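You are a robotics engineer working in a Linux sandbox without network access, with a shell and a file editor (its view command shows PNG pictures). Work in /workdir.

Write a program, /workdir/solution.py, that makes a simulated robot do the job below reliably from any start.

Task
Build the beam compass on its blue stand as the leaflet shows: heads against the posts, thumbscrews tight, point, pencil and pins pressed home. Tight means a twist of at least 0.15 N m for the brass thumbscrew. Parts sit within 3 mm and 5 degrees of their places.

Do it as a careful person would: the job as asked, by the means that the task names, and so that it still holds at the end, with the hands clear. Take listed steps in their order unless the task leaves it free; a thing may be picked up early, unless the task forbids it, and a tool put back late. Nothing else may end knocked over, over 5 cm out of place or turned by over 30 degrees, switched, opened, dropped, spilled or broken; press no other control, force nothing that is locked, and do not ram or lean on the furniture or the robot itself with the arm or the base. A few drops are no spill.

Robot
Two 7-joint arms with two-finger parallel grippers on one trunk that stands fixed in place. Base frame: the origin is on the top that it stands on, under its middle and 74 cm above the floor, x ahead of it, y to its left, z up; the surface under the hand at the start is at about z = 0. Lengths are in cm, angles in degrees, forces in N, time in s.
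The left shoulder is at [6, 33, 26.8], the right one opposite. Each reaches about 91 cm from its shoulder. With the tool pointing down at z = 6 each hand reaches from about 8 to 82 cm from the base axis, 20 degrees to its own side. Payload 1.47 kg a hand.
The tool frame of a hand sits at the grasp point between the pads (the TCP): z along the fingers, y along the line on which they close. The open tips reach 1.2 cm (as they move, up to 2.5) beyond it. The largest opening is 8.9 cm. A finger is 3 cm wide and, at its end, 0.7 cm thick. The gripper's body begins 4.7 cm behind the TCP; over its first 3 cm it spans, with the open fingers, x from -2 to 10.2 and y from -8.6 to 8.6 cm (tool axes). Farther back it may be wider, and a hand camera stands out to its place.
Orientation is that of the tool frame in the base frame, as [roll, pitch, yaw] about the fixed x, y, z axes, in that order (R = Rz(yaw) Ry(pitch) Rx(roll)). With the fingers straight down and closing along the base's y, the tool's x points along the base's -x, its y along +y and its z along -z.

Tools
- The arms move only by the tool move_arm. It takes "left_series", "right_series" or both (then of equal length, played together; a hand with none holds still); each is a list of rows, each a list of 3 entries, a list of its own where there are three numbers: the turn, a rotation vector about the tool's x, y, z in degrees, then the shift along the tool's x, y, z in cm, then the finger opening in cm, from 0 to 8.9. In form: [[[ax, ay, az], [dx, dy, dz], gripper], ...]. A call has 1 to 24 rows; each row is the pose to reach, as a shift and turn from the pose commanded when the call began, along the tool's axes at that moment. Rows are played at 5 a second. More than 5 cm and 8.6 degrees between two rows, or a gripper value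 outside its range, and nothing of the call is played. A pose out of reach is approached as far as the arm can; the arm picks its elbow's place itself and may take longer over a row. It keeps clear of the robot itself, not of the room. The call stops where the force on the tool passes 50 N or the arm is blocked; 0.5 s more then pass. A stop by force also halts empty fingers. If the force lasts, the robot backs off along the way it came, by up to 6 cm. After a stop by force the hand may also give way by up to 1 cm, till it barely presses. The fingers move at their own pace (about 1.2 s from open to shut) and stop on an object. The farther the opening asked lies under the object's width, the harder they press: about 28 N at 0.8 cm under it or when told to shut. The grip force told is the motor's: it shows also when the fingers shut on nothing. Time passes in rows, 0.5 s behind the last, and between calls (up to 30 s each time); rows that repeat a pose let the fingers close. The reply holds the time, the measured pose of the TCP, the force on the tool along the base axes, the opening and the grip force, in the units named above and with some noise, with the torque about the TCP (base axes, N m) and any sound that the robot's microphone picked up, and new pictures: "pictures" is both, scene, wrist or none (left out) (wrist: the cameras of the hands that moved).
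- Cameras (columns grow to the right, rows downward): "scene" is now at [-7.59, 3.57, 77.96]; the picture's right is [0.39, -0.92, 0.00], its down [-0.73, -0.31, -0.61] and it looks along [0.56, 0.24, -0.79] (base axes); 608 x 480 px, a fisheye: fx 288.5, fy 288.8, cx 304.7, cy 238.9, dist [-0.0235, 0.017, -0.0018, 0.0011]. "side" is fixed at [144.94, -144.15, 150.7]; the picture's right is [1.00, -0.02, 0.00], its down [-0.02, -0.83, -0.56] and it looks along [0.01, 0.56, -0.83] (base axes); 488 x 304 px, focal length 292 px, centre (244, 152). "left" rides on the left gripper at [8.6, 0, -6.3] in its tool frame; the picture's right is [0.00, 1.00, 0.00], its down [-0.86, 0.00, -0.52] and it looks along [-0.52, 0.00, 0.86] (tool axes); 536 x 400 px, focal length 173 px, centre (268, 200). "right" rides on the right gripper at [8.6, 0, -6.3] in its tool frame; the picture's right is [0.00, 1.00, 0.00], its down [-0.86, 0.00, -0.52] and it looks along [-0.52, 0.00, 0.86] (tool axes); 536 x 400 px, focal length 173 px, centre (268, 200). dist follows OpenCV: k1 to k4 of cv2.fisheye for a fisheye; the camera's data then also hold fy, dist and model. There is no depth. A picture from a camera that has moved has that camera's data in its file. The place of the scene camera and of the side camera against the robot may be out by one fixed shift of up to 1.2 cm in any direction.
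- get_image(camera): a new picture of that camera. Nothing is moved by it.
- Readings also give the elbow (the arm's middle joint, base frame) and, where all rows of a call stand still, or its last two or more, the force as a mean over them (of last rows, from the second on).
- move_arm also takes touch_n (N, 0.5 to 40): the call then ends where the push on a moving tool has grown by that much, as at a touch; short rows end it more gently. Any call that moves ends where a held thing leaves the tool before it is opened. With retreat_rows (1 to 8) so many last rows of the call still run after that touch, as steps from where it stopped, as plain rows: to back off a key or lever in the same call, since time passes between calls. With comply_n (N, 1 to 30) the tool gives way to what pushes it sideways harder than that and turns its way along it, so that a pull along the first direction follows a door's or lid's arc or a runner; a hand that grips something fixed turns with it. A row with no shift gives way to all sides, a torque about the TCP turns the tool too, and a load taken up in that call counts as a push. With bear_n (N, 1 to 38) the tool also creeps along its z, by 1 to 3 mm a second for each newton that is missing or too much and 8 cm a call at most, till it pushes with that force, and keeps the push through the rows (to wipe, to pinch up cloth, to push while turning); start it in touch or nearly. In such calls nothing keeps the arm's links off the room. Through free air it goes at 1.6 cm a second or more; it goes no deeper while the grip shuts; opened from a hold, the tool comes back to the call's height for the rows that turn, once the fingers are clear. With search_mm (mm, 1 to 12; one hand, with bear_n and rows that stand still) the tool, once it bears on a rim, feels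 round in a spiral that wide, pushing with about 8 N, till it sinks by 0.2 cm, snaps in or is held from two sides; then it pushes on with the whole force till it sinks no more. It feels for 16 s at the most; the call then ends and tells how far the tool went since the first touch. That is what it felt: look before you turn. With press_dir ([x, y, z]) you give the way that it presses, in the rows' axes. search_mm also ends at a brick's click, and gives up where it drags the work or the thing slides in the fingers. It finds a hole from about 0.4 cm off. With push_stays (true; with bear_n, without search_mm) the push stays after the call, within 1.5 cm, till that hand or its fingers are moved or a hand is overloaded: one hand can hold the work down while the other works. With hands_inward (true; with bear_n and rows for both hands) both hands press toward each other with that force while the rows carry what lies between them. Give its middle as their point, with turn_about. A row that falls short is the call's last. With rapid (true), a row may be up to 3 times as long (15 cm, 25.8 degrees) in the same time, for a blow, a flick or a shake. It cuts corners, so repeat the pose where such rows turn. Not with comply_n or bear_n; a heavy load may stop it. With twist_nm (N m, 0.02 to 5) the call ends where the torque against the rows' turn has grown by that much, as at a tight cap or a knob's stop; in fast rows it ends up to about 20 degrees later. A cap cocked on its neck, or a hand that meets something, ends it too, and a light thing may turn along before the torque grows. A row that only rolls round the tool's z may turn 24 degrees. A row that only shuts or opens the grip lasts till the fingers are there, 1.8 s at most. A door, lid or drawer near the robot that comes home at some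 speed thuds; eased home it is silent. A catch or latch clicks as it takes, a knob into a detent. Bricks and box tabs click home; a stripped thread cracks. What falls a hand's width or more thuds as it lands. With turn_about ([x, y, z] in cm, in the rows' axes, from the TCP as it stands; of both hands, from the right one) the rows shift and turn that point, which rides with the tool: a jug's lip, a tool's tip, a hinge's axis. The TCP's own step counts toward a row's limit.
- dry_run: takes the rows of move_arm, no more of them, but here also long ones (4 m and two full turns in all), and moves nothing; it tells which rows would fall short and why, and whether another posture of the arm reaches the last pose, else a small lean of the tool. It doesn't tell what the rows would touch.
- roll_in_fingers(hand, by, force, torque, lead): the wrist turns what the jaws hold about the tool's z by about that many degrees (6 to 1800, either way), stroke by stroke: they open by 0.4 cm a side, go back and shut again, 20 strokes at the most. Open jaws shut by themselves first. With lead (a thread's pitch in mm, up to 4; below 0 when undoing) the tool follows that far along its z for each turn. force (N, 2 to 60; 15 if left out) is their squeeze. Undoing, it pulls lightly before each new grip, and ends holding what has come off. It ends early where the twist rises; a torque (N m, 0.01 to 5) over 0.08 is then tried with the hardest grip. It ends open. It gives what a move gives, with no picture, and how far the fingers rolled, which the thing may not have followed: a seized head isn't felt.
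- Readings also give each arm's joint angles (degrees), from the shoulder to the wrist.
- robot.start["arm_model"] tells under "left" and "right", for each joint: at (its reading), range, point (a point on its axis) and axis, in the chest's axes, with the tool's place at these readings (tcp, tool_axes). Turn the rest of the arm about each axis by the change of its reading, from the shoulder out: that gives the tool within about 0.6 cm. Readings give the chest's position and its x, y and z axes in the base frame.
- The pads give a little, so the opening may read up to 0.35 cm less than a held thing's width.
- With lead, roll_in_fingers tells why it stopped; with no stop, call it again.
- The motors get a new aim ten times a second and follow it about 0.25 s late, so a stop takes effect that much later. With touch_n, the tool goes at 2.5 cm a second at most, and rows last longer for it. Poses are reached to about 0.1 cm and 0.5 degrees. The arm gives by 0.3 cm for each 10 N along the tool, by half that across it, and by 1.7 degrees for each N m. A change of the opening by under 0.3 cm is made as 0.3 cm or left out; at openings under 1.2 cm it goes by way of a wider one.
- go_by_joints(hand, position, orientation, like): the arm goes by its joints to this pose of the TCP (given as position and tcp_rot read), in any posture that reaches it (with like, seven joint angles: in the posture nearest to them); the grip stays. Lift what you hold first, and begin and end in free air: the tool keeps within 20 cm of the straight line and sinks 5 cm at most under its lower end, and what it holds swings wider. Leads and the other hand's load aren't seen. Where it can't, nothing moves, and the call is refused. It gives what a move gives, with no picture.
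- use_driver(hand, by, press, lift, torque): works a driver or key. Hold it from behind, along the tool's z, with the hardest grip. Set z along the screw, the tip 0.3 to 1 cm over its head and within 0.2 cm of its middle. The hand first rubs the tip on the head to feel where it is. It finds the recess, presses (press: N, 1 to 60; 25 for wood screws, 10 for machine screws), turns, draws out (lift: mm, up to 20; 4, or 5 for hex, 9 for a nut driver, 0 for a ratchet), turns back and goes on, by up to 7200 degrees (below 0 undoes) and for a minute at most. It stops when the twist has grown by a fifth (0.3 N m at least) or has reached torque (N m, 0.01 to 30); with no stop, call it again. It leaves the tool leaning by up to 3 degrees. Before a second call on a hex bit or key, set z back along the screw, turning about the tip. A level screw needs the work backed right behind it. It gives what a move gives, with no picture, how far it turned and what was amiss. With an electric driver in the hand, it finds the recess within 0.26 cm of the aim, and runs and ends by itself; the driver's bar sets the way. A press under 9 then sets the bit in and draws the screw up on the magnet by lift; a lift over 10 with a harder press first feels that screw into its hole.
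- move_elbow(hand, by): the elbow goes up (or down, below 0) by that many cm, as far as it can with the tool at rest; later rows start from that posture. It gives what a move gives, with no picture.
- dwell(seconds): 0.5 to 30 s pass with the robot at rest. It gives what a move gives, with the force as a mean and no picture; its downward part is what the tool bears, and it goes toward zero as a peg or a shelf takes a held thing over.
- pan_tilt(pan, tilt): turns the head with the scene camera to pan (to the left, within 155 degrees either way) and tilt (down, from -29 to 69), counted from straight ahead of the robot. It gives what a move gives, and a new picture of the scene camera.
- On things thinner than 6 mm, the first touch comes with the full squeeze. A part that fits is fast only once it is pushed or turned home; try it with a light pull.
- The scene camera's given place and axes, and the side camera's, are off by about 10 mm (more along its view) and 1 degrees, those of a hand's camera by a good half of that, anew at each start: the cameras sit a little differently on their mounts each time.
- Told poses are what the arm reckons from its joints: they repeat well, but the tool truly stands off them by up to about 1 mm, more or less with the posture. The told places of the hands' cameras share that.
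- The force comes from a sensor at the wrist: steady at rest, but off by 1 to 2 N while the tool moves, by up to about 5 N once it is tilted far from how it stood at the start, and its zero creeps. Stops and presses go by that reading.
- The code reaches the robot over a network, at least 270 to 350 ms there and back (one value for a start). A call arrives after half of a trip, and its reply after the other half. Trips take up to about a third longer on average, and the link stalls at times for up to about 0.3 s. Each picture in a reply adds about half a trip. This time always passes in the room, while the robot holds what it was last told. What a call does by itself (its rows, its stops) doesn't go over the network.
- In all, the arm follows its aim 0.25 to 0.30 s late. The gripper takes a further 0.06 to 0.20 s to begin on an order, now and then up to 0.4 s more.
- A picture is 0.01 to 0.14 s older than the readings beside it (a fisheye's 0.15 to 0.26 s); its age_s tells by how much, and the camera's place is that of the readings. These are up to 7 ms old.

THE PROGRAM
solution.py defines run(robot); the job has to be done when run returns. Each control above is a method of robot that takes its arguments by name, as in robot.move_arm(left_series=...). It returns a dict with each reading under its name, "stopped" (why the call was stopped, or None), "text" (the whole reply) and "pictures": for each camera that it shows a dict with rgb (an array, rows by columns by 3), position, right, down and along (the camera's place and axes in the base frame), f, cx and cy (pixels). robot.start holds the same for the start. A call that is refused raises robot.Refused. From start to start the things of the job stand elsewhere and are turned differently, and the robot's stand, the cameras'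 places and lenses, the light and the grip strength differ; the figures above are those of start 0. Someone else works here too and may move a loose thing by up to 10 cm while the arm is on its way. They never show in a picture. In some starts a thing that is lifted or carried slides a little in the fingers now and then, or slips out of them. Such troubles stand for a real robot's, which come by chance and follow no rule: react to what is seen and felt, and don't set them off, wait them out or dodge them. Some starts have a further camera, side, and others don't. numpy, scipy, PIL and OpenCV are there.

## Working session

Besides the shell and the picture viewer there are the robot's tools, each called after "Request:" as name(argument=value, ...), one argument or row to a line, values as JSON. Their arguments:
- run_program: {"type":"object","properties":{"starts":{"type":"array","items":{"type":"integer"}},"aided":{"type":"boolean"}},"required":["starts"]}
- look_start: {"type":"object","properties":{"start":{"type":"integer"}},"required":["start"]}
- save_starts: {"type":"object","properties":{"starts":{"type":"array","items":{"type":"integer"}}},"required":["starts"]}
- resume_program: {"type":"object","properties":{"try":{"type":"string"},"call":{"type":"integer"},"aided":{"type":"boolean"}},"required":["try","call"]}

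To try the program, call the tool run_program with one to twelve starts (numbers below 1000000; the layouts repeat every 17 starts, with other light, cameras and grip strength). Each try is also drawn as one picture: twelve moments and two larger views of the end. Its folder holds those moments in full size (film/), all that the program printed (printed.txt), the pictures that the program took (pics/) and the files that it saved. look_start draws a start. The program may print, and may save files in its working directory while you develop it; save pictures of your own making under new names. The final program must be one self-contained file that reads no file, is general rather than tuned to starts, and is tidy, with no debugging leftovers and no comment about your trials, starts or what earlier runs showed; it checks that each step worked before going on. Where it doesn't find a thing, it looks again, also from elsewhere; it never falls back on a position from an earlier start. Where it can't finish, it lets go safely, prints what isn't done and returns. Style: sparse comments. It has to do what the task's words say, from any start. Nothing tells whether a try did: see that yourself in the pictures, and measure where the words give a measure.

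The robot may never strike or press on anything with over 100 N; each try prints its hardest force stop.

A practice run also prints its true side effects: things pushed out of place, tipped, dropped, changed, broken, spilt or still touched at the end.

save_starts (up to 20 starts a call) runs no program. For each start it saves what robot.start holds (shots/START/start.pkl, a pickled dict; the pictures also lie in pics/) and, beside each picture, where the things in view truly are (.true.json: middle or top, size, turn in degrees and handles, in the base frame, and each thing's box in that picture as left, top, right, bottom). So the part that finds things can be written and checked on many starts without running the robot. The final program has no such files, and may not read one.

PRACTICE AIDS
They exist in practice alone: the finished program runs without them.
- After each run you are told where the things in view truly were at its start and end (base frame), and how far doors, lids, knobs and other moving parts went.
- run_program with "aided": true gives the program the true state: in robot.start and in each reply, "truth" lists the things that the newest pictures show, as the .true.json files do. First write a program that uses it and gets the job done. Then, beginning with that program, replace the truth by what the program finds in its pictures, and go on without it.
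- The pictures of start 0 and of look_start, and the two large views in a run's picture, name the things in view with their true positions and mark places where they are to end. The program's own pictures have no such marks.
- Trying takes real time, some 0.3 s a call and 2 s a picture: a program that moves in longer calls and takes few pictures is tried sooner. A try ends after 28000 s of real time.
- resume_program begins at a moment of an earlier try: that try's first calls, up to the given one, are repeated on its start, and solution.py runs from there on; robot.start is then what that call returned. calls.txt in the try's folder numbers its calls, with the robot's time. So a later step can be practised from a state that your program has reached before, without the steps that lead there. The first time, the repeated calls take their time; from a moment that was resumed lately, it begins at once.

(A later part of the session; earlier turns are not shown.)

View /workdir/d/o.png

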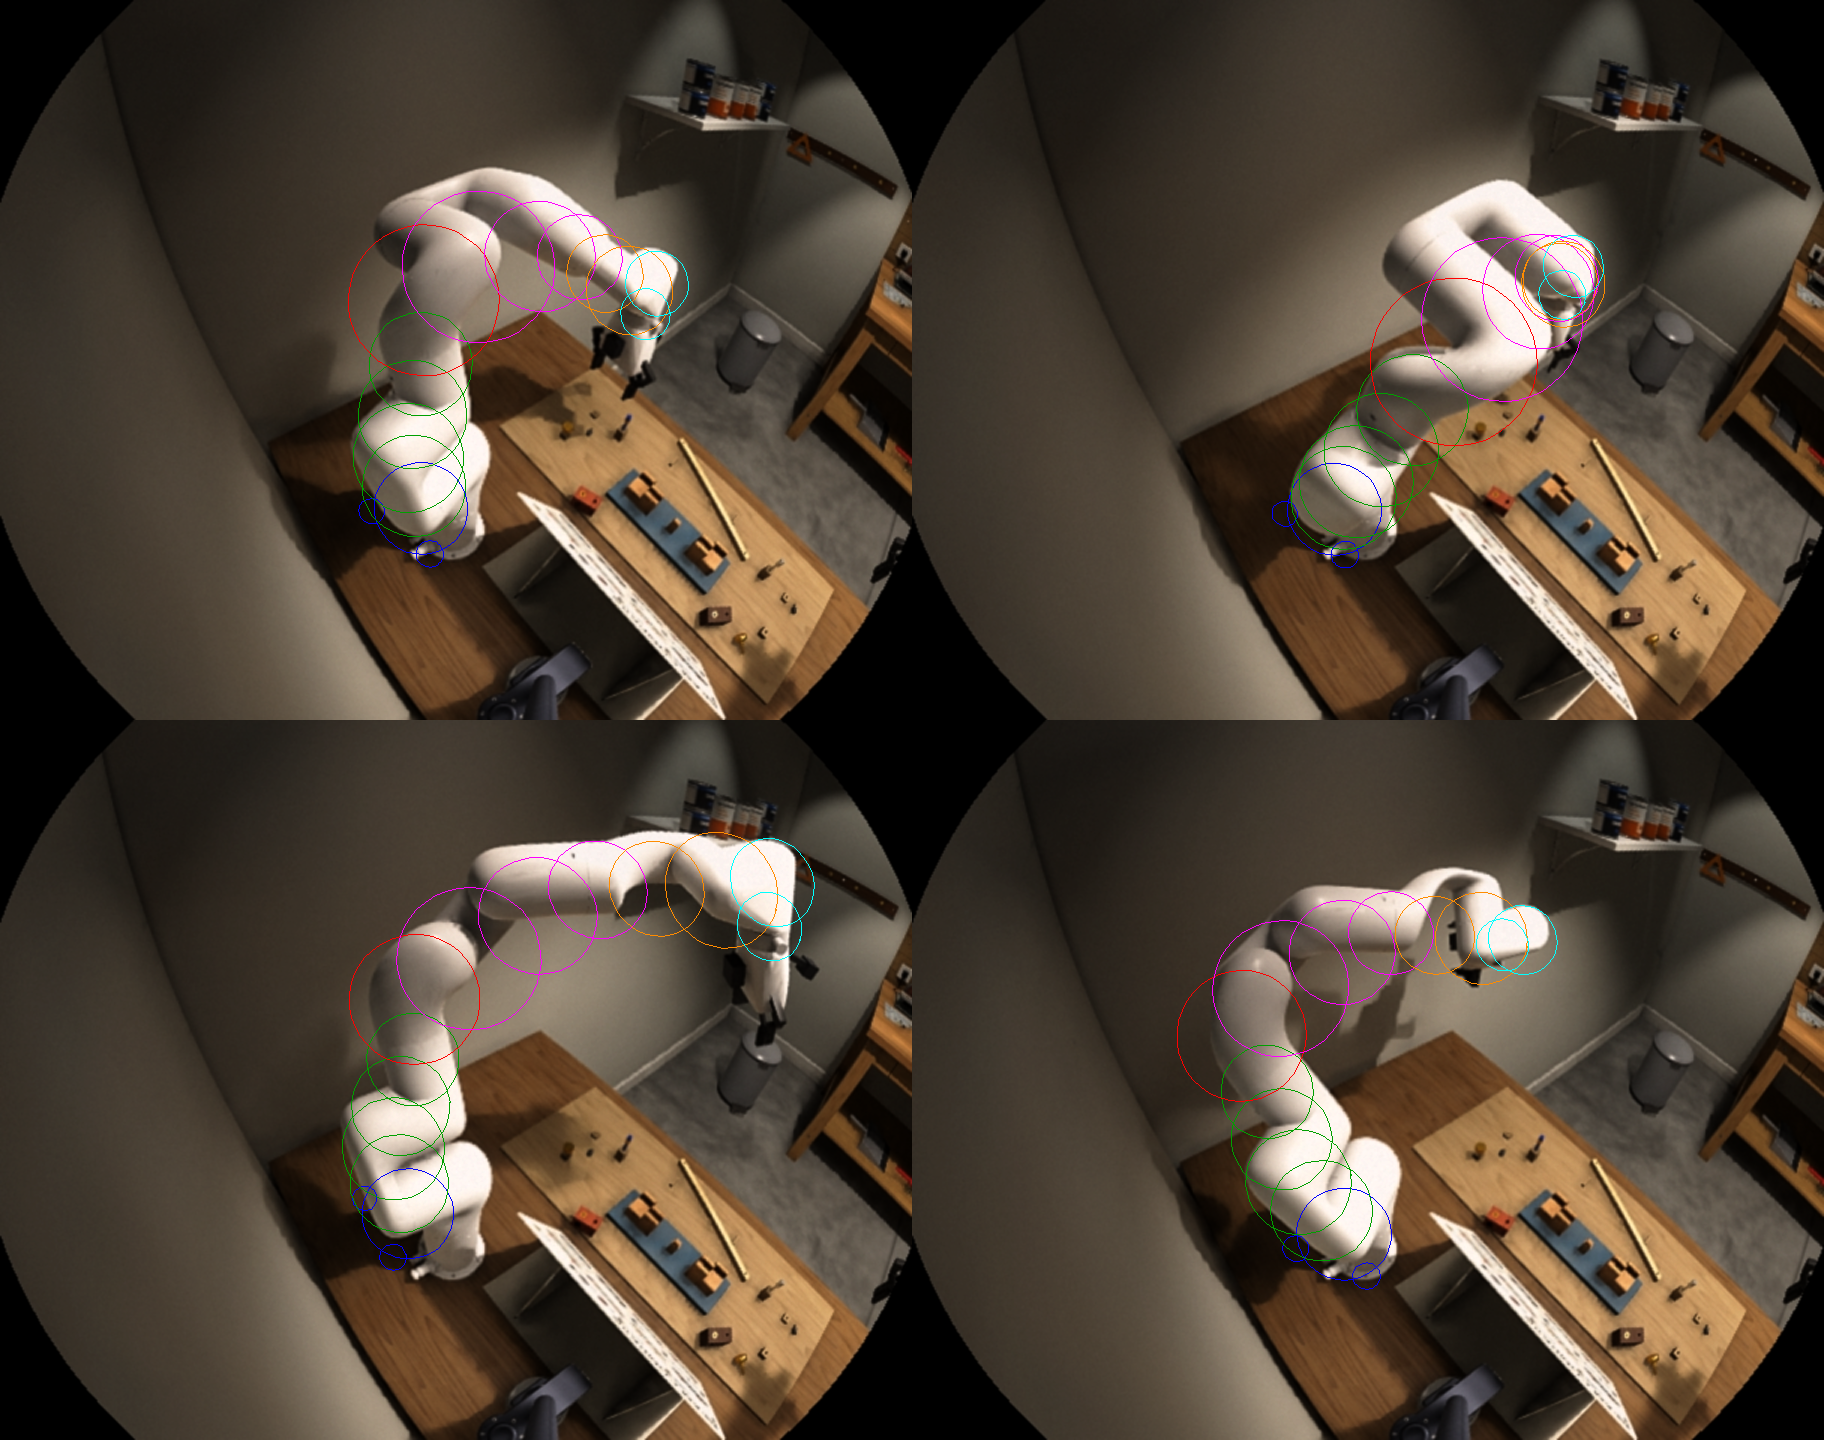

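```bash
cd /workdir; ls; wc -l src/*; cat src/a_geom.py src/b_arm.py
```

```text
d
d2
d3
d4
dev
pics
runs
shots
solution.py
src
start0
tab.py
v
  112 src/a_geom.py
  244 src/b_arm.py
  259 src/c_sight.py
  199 src/d_things.py
  220 src/e_hand.py
  355 src/f_job.py
 1389 total
"""Builds the beam compass: beam, heads, thumbscrews, point and pencil, pins.

Lengths are in cm and angles in degrees. A pose is a 4x4 matrix in the base frame.
"""
import contextlib
import itertools
import math

import cv2
import numpy as np
from scipy.spatial.transform import Rotation

X, Y, Z = np.eye(3)


class Trouble(Exception):
    """A step did not work out; it may be tried again."""


# ---------------------------------------------------------------- poses

def shift(x=0., y=0., z=0.):
    pose = np.eye(4)
    pose[:3, 3] = x, y, z
    return pose


def turn(vector):
    pose = np.eye(4)
    pose[:3, :3] = cv2.Rodrigues(np.radians(np.asarray(vector, float)))[0]
    return pose


def down(yaw, tilt=0., roll=0.):
    """Fingers down, camera toward yaw; tilt raises the camera's side."""
    return turn(Z * yaw) @ turn(X * 180) @ turn(Y * tilt) @ turn(X * roll)


def upright(pose):
    """The pose set level on the table."""
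    return shift(*pose[:2, 3]) @ turn(Z * azimuth(pose[:3, 0]))


def inverse(pose):
    return np.linalg.inv(pose)


def place(pose, points):
    return np.asarray(points, float) @ pose[:3, :3].T + pose[:3, 3]


def step_to(start, goal):
    """Turn and shift from start to goal, along the axes of start."""
    step = inverse(start) @ goal
    return Rotation.from_matrix(step[:3, :3]).as_rotvec(degrees=True), step[:3, 3]


def line(start, goal, cm, degrees):
    spin, move = step_to(start, goal)
    count = max(1, math.ceil(norm(move) / cm), math.ceil(norm(spin) / degrees))
    return [start @ shift(*move * k / count) @ turn(spin * k / count) for k in range(1, count + 1)]


def euler(pose):
    yaw = azimuth(pose[:3, 0])
    rest = turn(Z * -yaw) @ pose
    return [math.degrees(math.atan2(-rest[1, 2], rest[1, 1])), math.degrees(math.atan2(-rest[2, 0], rest[0, 0])), yaw]


def norm(vectors):
    return np.linalg.norm(vectors, axis=-1)


def unit(vectors):
    return vectors / np.maximum(norm(vectors), 1e-9)[..., None]


def azimuth(vector):
    return math.degrees(math.atan2(vector[1], vector[0]))


def angle(a, b):
    return math.degrees(math.acos(np.clip(unit(a) @ unit(b), -1, 1)))


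def wrap(degrees):
    return (degrees + 180) % 360 - 180


def block(pose, low, high, round=False):
    """An obstacle, square or round about its z: the pose of its middle and its half sizes."""
    low, high = np.array(low, float), np.array(high, float)
    return pose @ shift(*(low + high) / 2), np.abs(high - low)[int(round):] / 2


def clearance(balls, blocks):
    """Least gap between balls (..., n, 4: middle and radius) and blocks."""
    least = np.full(balls.shape[:-2], 20.)
    for pose, half in blocks:
        local = np.abs((balls[..., :3] - pose[:3, 3]) @ pose[:3, :3])
        out = (local if len(half) == 3 else np.stack([norm(local[..., :2]), local[..., 2]], -1)) - half
        gap = norm(np.maximum(out, 0)) + np.minimum(out.max(-1), 0) - balls[..., 3]
        least = np.minimum(least, gap.min(-1))
    return least


def carry(poses, balls):
    """Balls (n, 4) of a frame, at each of its poses (..., 4, 4)."""
    middles = balls[:, :3] @ np.swapaxes(poses[..., :3, :3], -1, -2) + poses[..., None, :3, 3]
    return np.concatenate([middles, np.broadcast_to(balls[:, 3:], middles.shape[:-1] + (1,))], -1)


# ---------------------------------------------------------------- arms

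OPEN = 8.9
GIVE = np.array([.015, .015, .03])
# Balls (ahead, inward, up, radius) round links 1 to 6, from the shoulder, with all joints at zero.
LINKS = [[(0, 6.5, 0, 6.2), (4.9, 10.9, 0, 1.7), (-4.9, 10.9, 0, 1.7)],
         [(0, 6.2, 5, 6.4), (0, 5.5, 10, 6.4), (0, 3, 15, 6), (0, 0, 20, 5.5)],
         [(2, 0, 27, 7.5)],
         [(4, 0, 33, 8), (0, 0, 41, 6.5), (-2.5, 0, 48, 5.5)],
         [(-2.5, 0, 55, 5.5), (-2.5, 0, 63.6, 7)],
         [(-10.1, 0, 63.6, 5.5), (-10.1, 0, 70, 4.5)]]
PALM = [(0, 2.5, -7.3, 3.2), (0, -2.5, -7.3, 3.2), (0, 1.5, -12, 4.3), (0, -1.5, -12, 4.3), (0, 0, -16, 4.8),
        (-3.8, 0, -10, 2.7), (9, 0, -7.4, 3), (6, 0, -10.5, 1.6)]


def tip(opening):
    """How far the fingertips reach beyond the TCP."""
    return math.sqrt(5.5 ** 2 - (opening / 2 - .9) ** 2) - 2.95


def hand_balls(opening):
    half, end = opening / 2, tip(opening)
    outline = [(.3, .3, .35), (.3, 1.1, .35), (.6, 2.2, .65), (.7, 3.4, .8), (1.4, 4.8, 1), (2.4, 6.3, 1.2), (3.4, 7.6, 1.4)]
    fingers = [(x * (1.6 - r), y * (half + out), end - back, r)
               for out, back, r in outline for y in (-1, 1) for x in ((-1, -.5, 0, .5, 1) if r < .5 else (-1, 0, 1))]
    return np.array(fingers + PALM)


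class Chain:
    """Kinematics of one arm, for many postures at once."""

    def __init__(self, model, chest):
        self.low, self.high = np.array(model['range'], float).T
        self.points, self.axes = np.array(model['point']) + chest, unit(np.array(model['axis'], float))
        self.tool = shift(*np.array(model['tcp']) + chest)
        self.tool[:3, :3] = Rotation.from_matrix(np.array(model['tool_axes']).T).as_matrix()
        self.twists = np.zeros((7, 4, 4))
        self.twists[:, :3, :3] = np.cross(np.eye(3), self.axes[:, None])
        self.twists[:, :3, 3] = np.cross(self.points, self.axes)
        self.zero = np.array(model['at'], float)
        upright = self.links(np.zeros(7))
        shoulder = place(upright[0], self.points[1])
        mirror = np.array([1, -np.sign(shoulder[1]), 1, 1])
        self.balls = [carry(inverse(link) @ shift(*shoulder), np.array(balls) * mirror)
                      for link, balls in zip(upright, LINKS)]

    def links(self, joints):
        angles = np.radians(joints - self.zero)[..., None, None]
        frames = np.eye(4) + np.sin(angles) * self.twists + (1 - np.cos(angles)) * (self.twists @ self.twists)
        for k in range(1, 7):
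            frames[..., k, :, :] = frames[..., k - 1, :, :] @ frames[..., k, :, :]
        return frames

    def pose(self, joints):
        return self.links(joints)[..., 6, :, :] @ self.tool

    def body(self, joints):
        frames = self.links(joints)
        return np.concatenate([carry(frames[..., k, :, :], balls) for k, balls in enumerate(self.balls)], -2)

    def solve(self, pose, joints, rounds):
        """Least joint motion toward the pose; also tells which postures got there."""
        joints = joints.copy()
        for _ in range(rounds):
            frames = self.links(joints)
            tool = frames[:, 6] @ self.tool
            axes = np.einsum('nkij,kj->nki', frames[..., :3, :3], self.axes)
            points = np.einsum('nkij,kj->nki', frames[..., :3, :3], self.points) + frames[..., :3, 3]
            spin = np.cross(tool[:, :3, :3], pose[:3, :3], axisa=1, axisb=0).sum(1) / 2
            error = np.hstack([pose[:3, 3] - tool[:, :3, 3], 20 * spin])
            jacobian = np.concatenate([np.cross(axes, tool[:, None, :3, 3] - points), 20 * axes], -1)
            square = np.swapaxes(jacobian, 1, 2) @ jacobian + .3 * np.eye(6)
            change = np.degrees(jacobian @ np.linalg.solve(square, error[..., None]))[..., 0]
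            joints += change / np.maximum(1, np.abs(change).max(1) / 25)[:, None]
        return joints, np.abs(self.pose(joints) - pose).max((1, 2)) < .02

    def postures(self, pose, near):
        seeds = [[j1, j2, j3, 115, j5, j6, j7]
                 for j1, j2, j3 in ((20, 0, 0), (45, -5, -25), (70, -20, -50), (95, -35, -70), (120, -45, -80),
                                    (145, -45, -100), (60, 30, -45), (85, 30, -75))
                 for j5, j6 in ((0, 70), (90, 80), (-90, 80), (0, -40)) for j7 in (-120, 0, 120)]
        joints, good = self.solve(pose, np.array(seeds + [near], float), 30)
        joints = wrap(joints[good])
        joints = joints[(self.margin(joints) > 3) & (joints[:, 0] > 15)]
        return joints[np.unique(np.round(joints / 12), axis=0, return_index=True)[1]]

    def margin(self, joints):
        return np.minimum(joints - self.low, self.high - joints).min(-1)


class Arm:
    def __init__(self, robot, side, world):
        self.robot, self.side, self.world = robot, side, world
        self.sign = 1 if side == 'left' else -1
        self.home = shift(40, 38 * self.sign, 28) @ down(0)
        self.chain = Chain(robot.start['arm_model'][side], np.array(robot.start['chest position']))
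        self.load, self.other, self.snapped = np.zeros((0, 4)), None, False
        self.read(robot.start)
        self.opening = OPEN

    def read(self, reply):
        self.reply = reply
        self.pose = shift(*reply[self.side + '_position'])
        self.pose[:3, :3] = Rotation.from_euler('xyz', reply[self.side + '_tcp_rot'], degrees=True).as_matrix()
        self.joints = np.array(reply[self.side + '_joint angles'], float)
        self.force = np.array(reply[self.side + '_contact_force'], float)
        self.width, self.aim = reply[self.side + '_width'], self.pose
        self.snapped |= 'snap' in str(reply.get('heard'))
        return reply

    def play(self, poses, **options):
        """Rows count from the commanded pose, so that is tracked beside the measured one."""
        rows = [[*(part.tolist() for part in step_to(self.aim, pose)), self.opening] for pose in poses]
        stopped = self.read(self.robot.move_arm(**{self.side + '_series': rows}, **options))['stopped']
        spin, move = step_to(poses[-1], self.pose)
        trust = 1 if stopped or 'bear_n' in options or 'comply_n' in options or norm(move) > .2 or norm(spin) > 1 else .3
        self.aim = poses[-1] @ shift(*move * trust) @ turn(spin * trust)
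        return stopped

    def move(self, goal, cm=3., hold=1, **options):
        """Straight to the goal; tells why it stopped early, if it did."""
        while True:
            poses = line(self.aim, goal, cm, 7.5) + [goal] * hold
            stopped = self.play(poses[:24], **options)
            if stopped or len(poses) <= 24:
                return stopped

    def go(self, goal, cm=3.):
        stopped = self.move(goal, cm)
        if stopped:
            raise Trouble(f'the {self.side} hand was stopped: {stopped}')

    def settle(self, goal, cm=2.):
        for _ in range(3):
            self.go(goal, cm)
            spin, move = step_to(self.pose, goal)
            if norm(move) < .07 and norm(spin) < .35:
                return
        if norm(move) > .3 or norm(spin) > 2:
            raise Trouble(f'the {self.side} hand falls short of its aim')

    def grip(self, opening):
        rows = 2 + math.ceil(abs(opening - self.width) * .7)
        self.opening = float(opening)
        self.play([self.aim] * rows)

    def touch(self, at, above=1., below=.6):
        """Lowers the fingertips on to something; tells how far above the pose they met it."""
        self.settle(shift(z=above) @ at)
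        if not self.move(shift(z=-below) @ at, cm=.12, hold=1, touch_n=3):
            raise Trouble(f'the {self.side} hand feels nothing where it should')
        return (self.pose - at)[2, 3]

    def bear(self, newtons, rows, way=-Z, **options):
        stopped = self.play([self.aim] * rows, bear_n=newtons, press_dir=(way @ self.aim[:3, :3]).tolist(), **options)
        if not stopped:
            self.aim = self.aim @ shift(*-(self.force @ self.aim[:3, :3]) * GIVE)
        return stopped

    def balls(self, joints):
        hand = np.vstack([hand_balls(self.opening), self.load])
        return np.concatenate([self.chain.body(joints), carry(self.chain.pose(joints), hand)], -2)

    def obstacles(self):
        other = self.other.balls(self.other.joints)
        return self.world.blocks() + [(shift(*ball[:3]), np.full(3, ball[3])) for ball in other if ball[3] > 1.3]

    def strain(self, joints, blocks):
        """Cost of postures: near a joint's limit, folded up, or close to something."""
        room = clearance(self.chain.body(joints), blocks)
        margin = self.chain.margin(joints)
        return (np.maximum(0, 25 - margin) ** 2 / 8 + np.maximum(0, joints[..., 3] - 145) / 2
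                + 8 * np.maximum(0, 4 - room) ** 2 + 1000 * ((room < 0) | (margin < 4)))

    def follow(self, joints, poses, blocks):
        """Postures along straight moves through the poses, and the worst cost on the way."""
        track, lost = [joints], np.zeros(len(joints), bool)
        for start, goal in zip(poses, poses[1:]):
            for pose in line(start, goal, 4, 12):
                joints, good = self.chain.solve(pose, joints, 4)
                track.append(joints)
                lost |= ~good
        track = np.array(track)
        return track, self.strain(track, blocks).max(0) + 1000 * lost

    def options(self, poses, blocks):
        """Postures at the first pose from which the others can be reached, best first."""
        joints = self.chain.postures(poses[0], self.joints)
        if not len(joints):
            return joints, np.zeros(0)
        cost = (self.follow(joints, poses, blocks)[1] + (np.abs(joints[:, 0] - 80) + np.abs(joints[:, 2] + 55)) / 15
                + 15 * (joints[:, 5] < 15))
        order = np.argsort(cost)
        return joints[order], cost[order]

    def effort(self, *poses):
        return min(self.options(poses, self.obstacles())[1], default=1000.)

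    def hop(self, *poses):
        """Straight or by the joints to the first pose, in a posture that suits the moves to the others; tells if it went."""
        blocks = self.obstacles()
        joints, cost = self.options(poses, blocks)
        if not len(joints) or cost[0] >= 1000:
            return False
        hand = np.vstack([hand_balls(self.opening), self.load])
        needed = min(1.5, clearance(carry(np.array([self.pose, poses[0]]), hand), blocks).min() - .1)
        straight = np.array(line(self.pose, poses[0], 1.5, 6))
        if (clearance(carry(straight, hand), blocks).min() > needed and self.joints[0] > 15
                and self.follow(self.joints[None], (self.pose,) + poses, blocks)[1][0] < cost[0] + 4):
            self.go(poses[0], 4.)
            return True
        joints, cost = joints[cost < cost[0] + 40][:16], cost[cost < cost[0] + 40][:16]
        track = self.joints + np.linspace(0, 1, 25)[:, None, None] * (joints - self.joints)
        body = self.chain.body(track)
        room, shoulder = clearance(body, blocks), clearance(body[..., :len(LINKS[0]), :], blocks).min(0)
        free = ((room.min(0) > np.minimum(min(1, room[0, 0] - .3), shoulder - .3))
                & (clearance(carry(self.chain.pose(track), hand), blocks).min(0) > needed))
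        cost = cost + np.abs(joints - self.joints).max(1) / 15 + 4 * np.maximum(0, np.minimum(3, shoulder) - room.min(0)) ** 2
        for posture in joints[free][np.argsort(cost[free])][:3]:
            with contextlib.suppress(self.robot.Refused):
                self.read(self.robot.go_by_joints(hand=self.side, position=poses[0][:3, 3].tolist(),
                                                  orientation=euler(poses[0]), like=posture.tolist()))
                if self.reply['stopped']:
                    raise Trouble(f'the {self.side} arm was stopped: {self.reply["stopped"]}')
                self.aim = poses[0]
                return True
        return False

    def reach(self, *poses):
        """Through free air to the first pose, by a detour if need be."""
        if self.hop(*poses):
            return
        above = shift(z=np.clip(30 - poses[0][2, 3], 0, 12)) @ poses[0]
        aside = shift(*self.home[:3, 3] - above[:3, 3]) @ above
        self.go(shift(z=np.clip(24 - self.pose[2, 3], 0, 10)) @ self.pose)
        for detour in ((), (above, *poses), (self.home,), (aside,), (above, *poses)):
            if (not detour or self.hop(*detour)) and self.hop(*poses):
                return
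        raise Trouble(f'the {self.side} arm finds no free way')

    def park(self):
        if np.abs(self.pose - self.home).max() > .5:
            self.reach(self.home)
```

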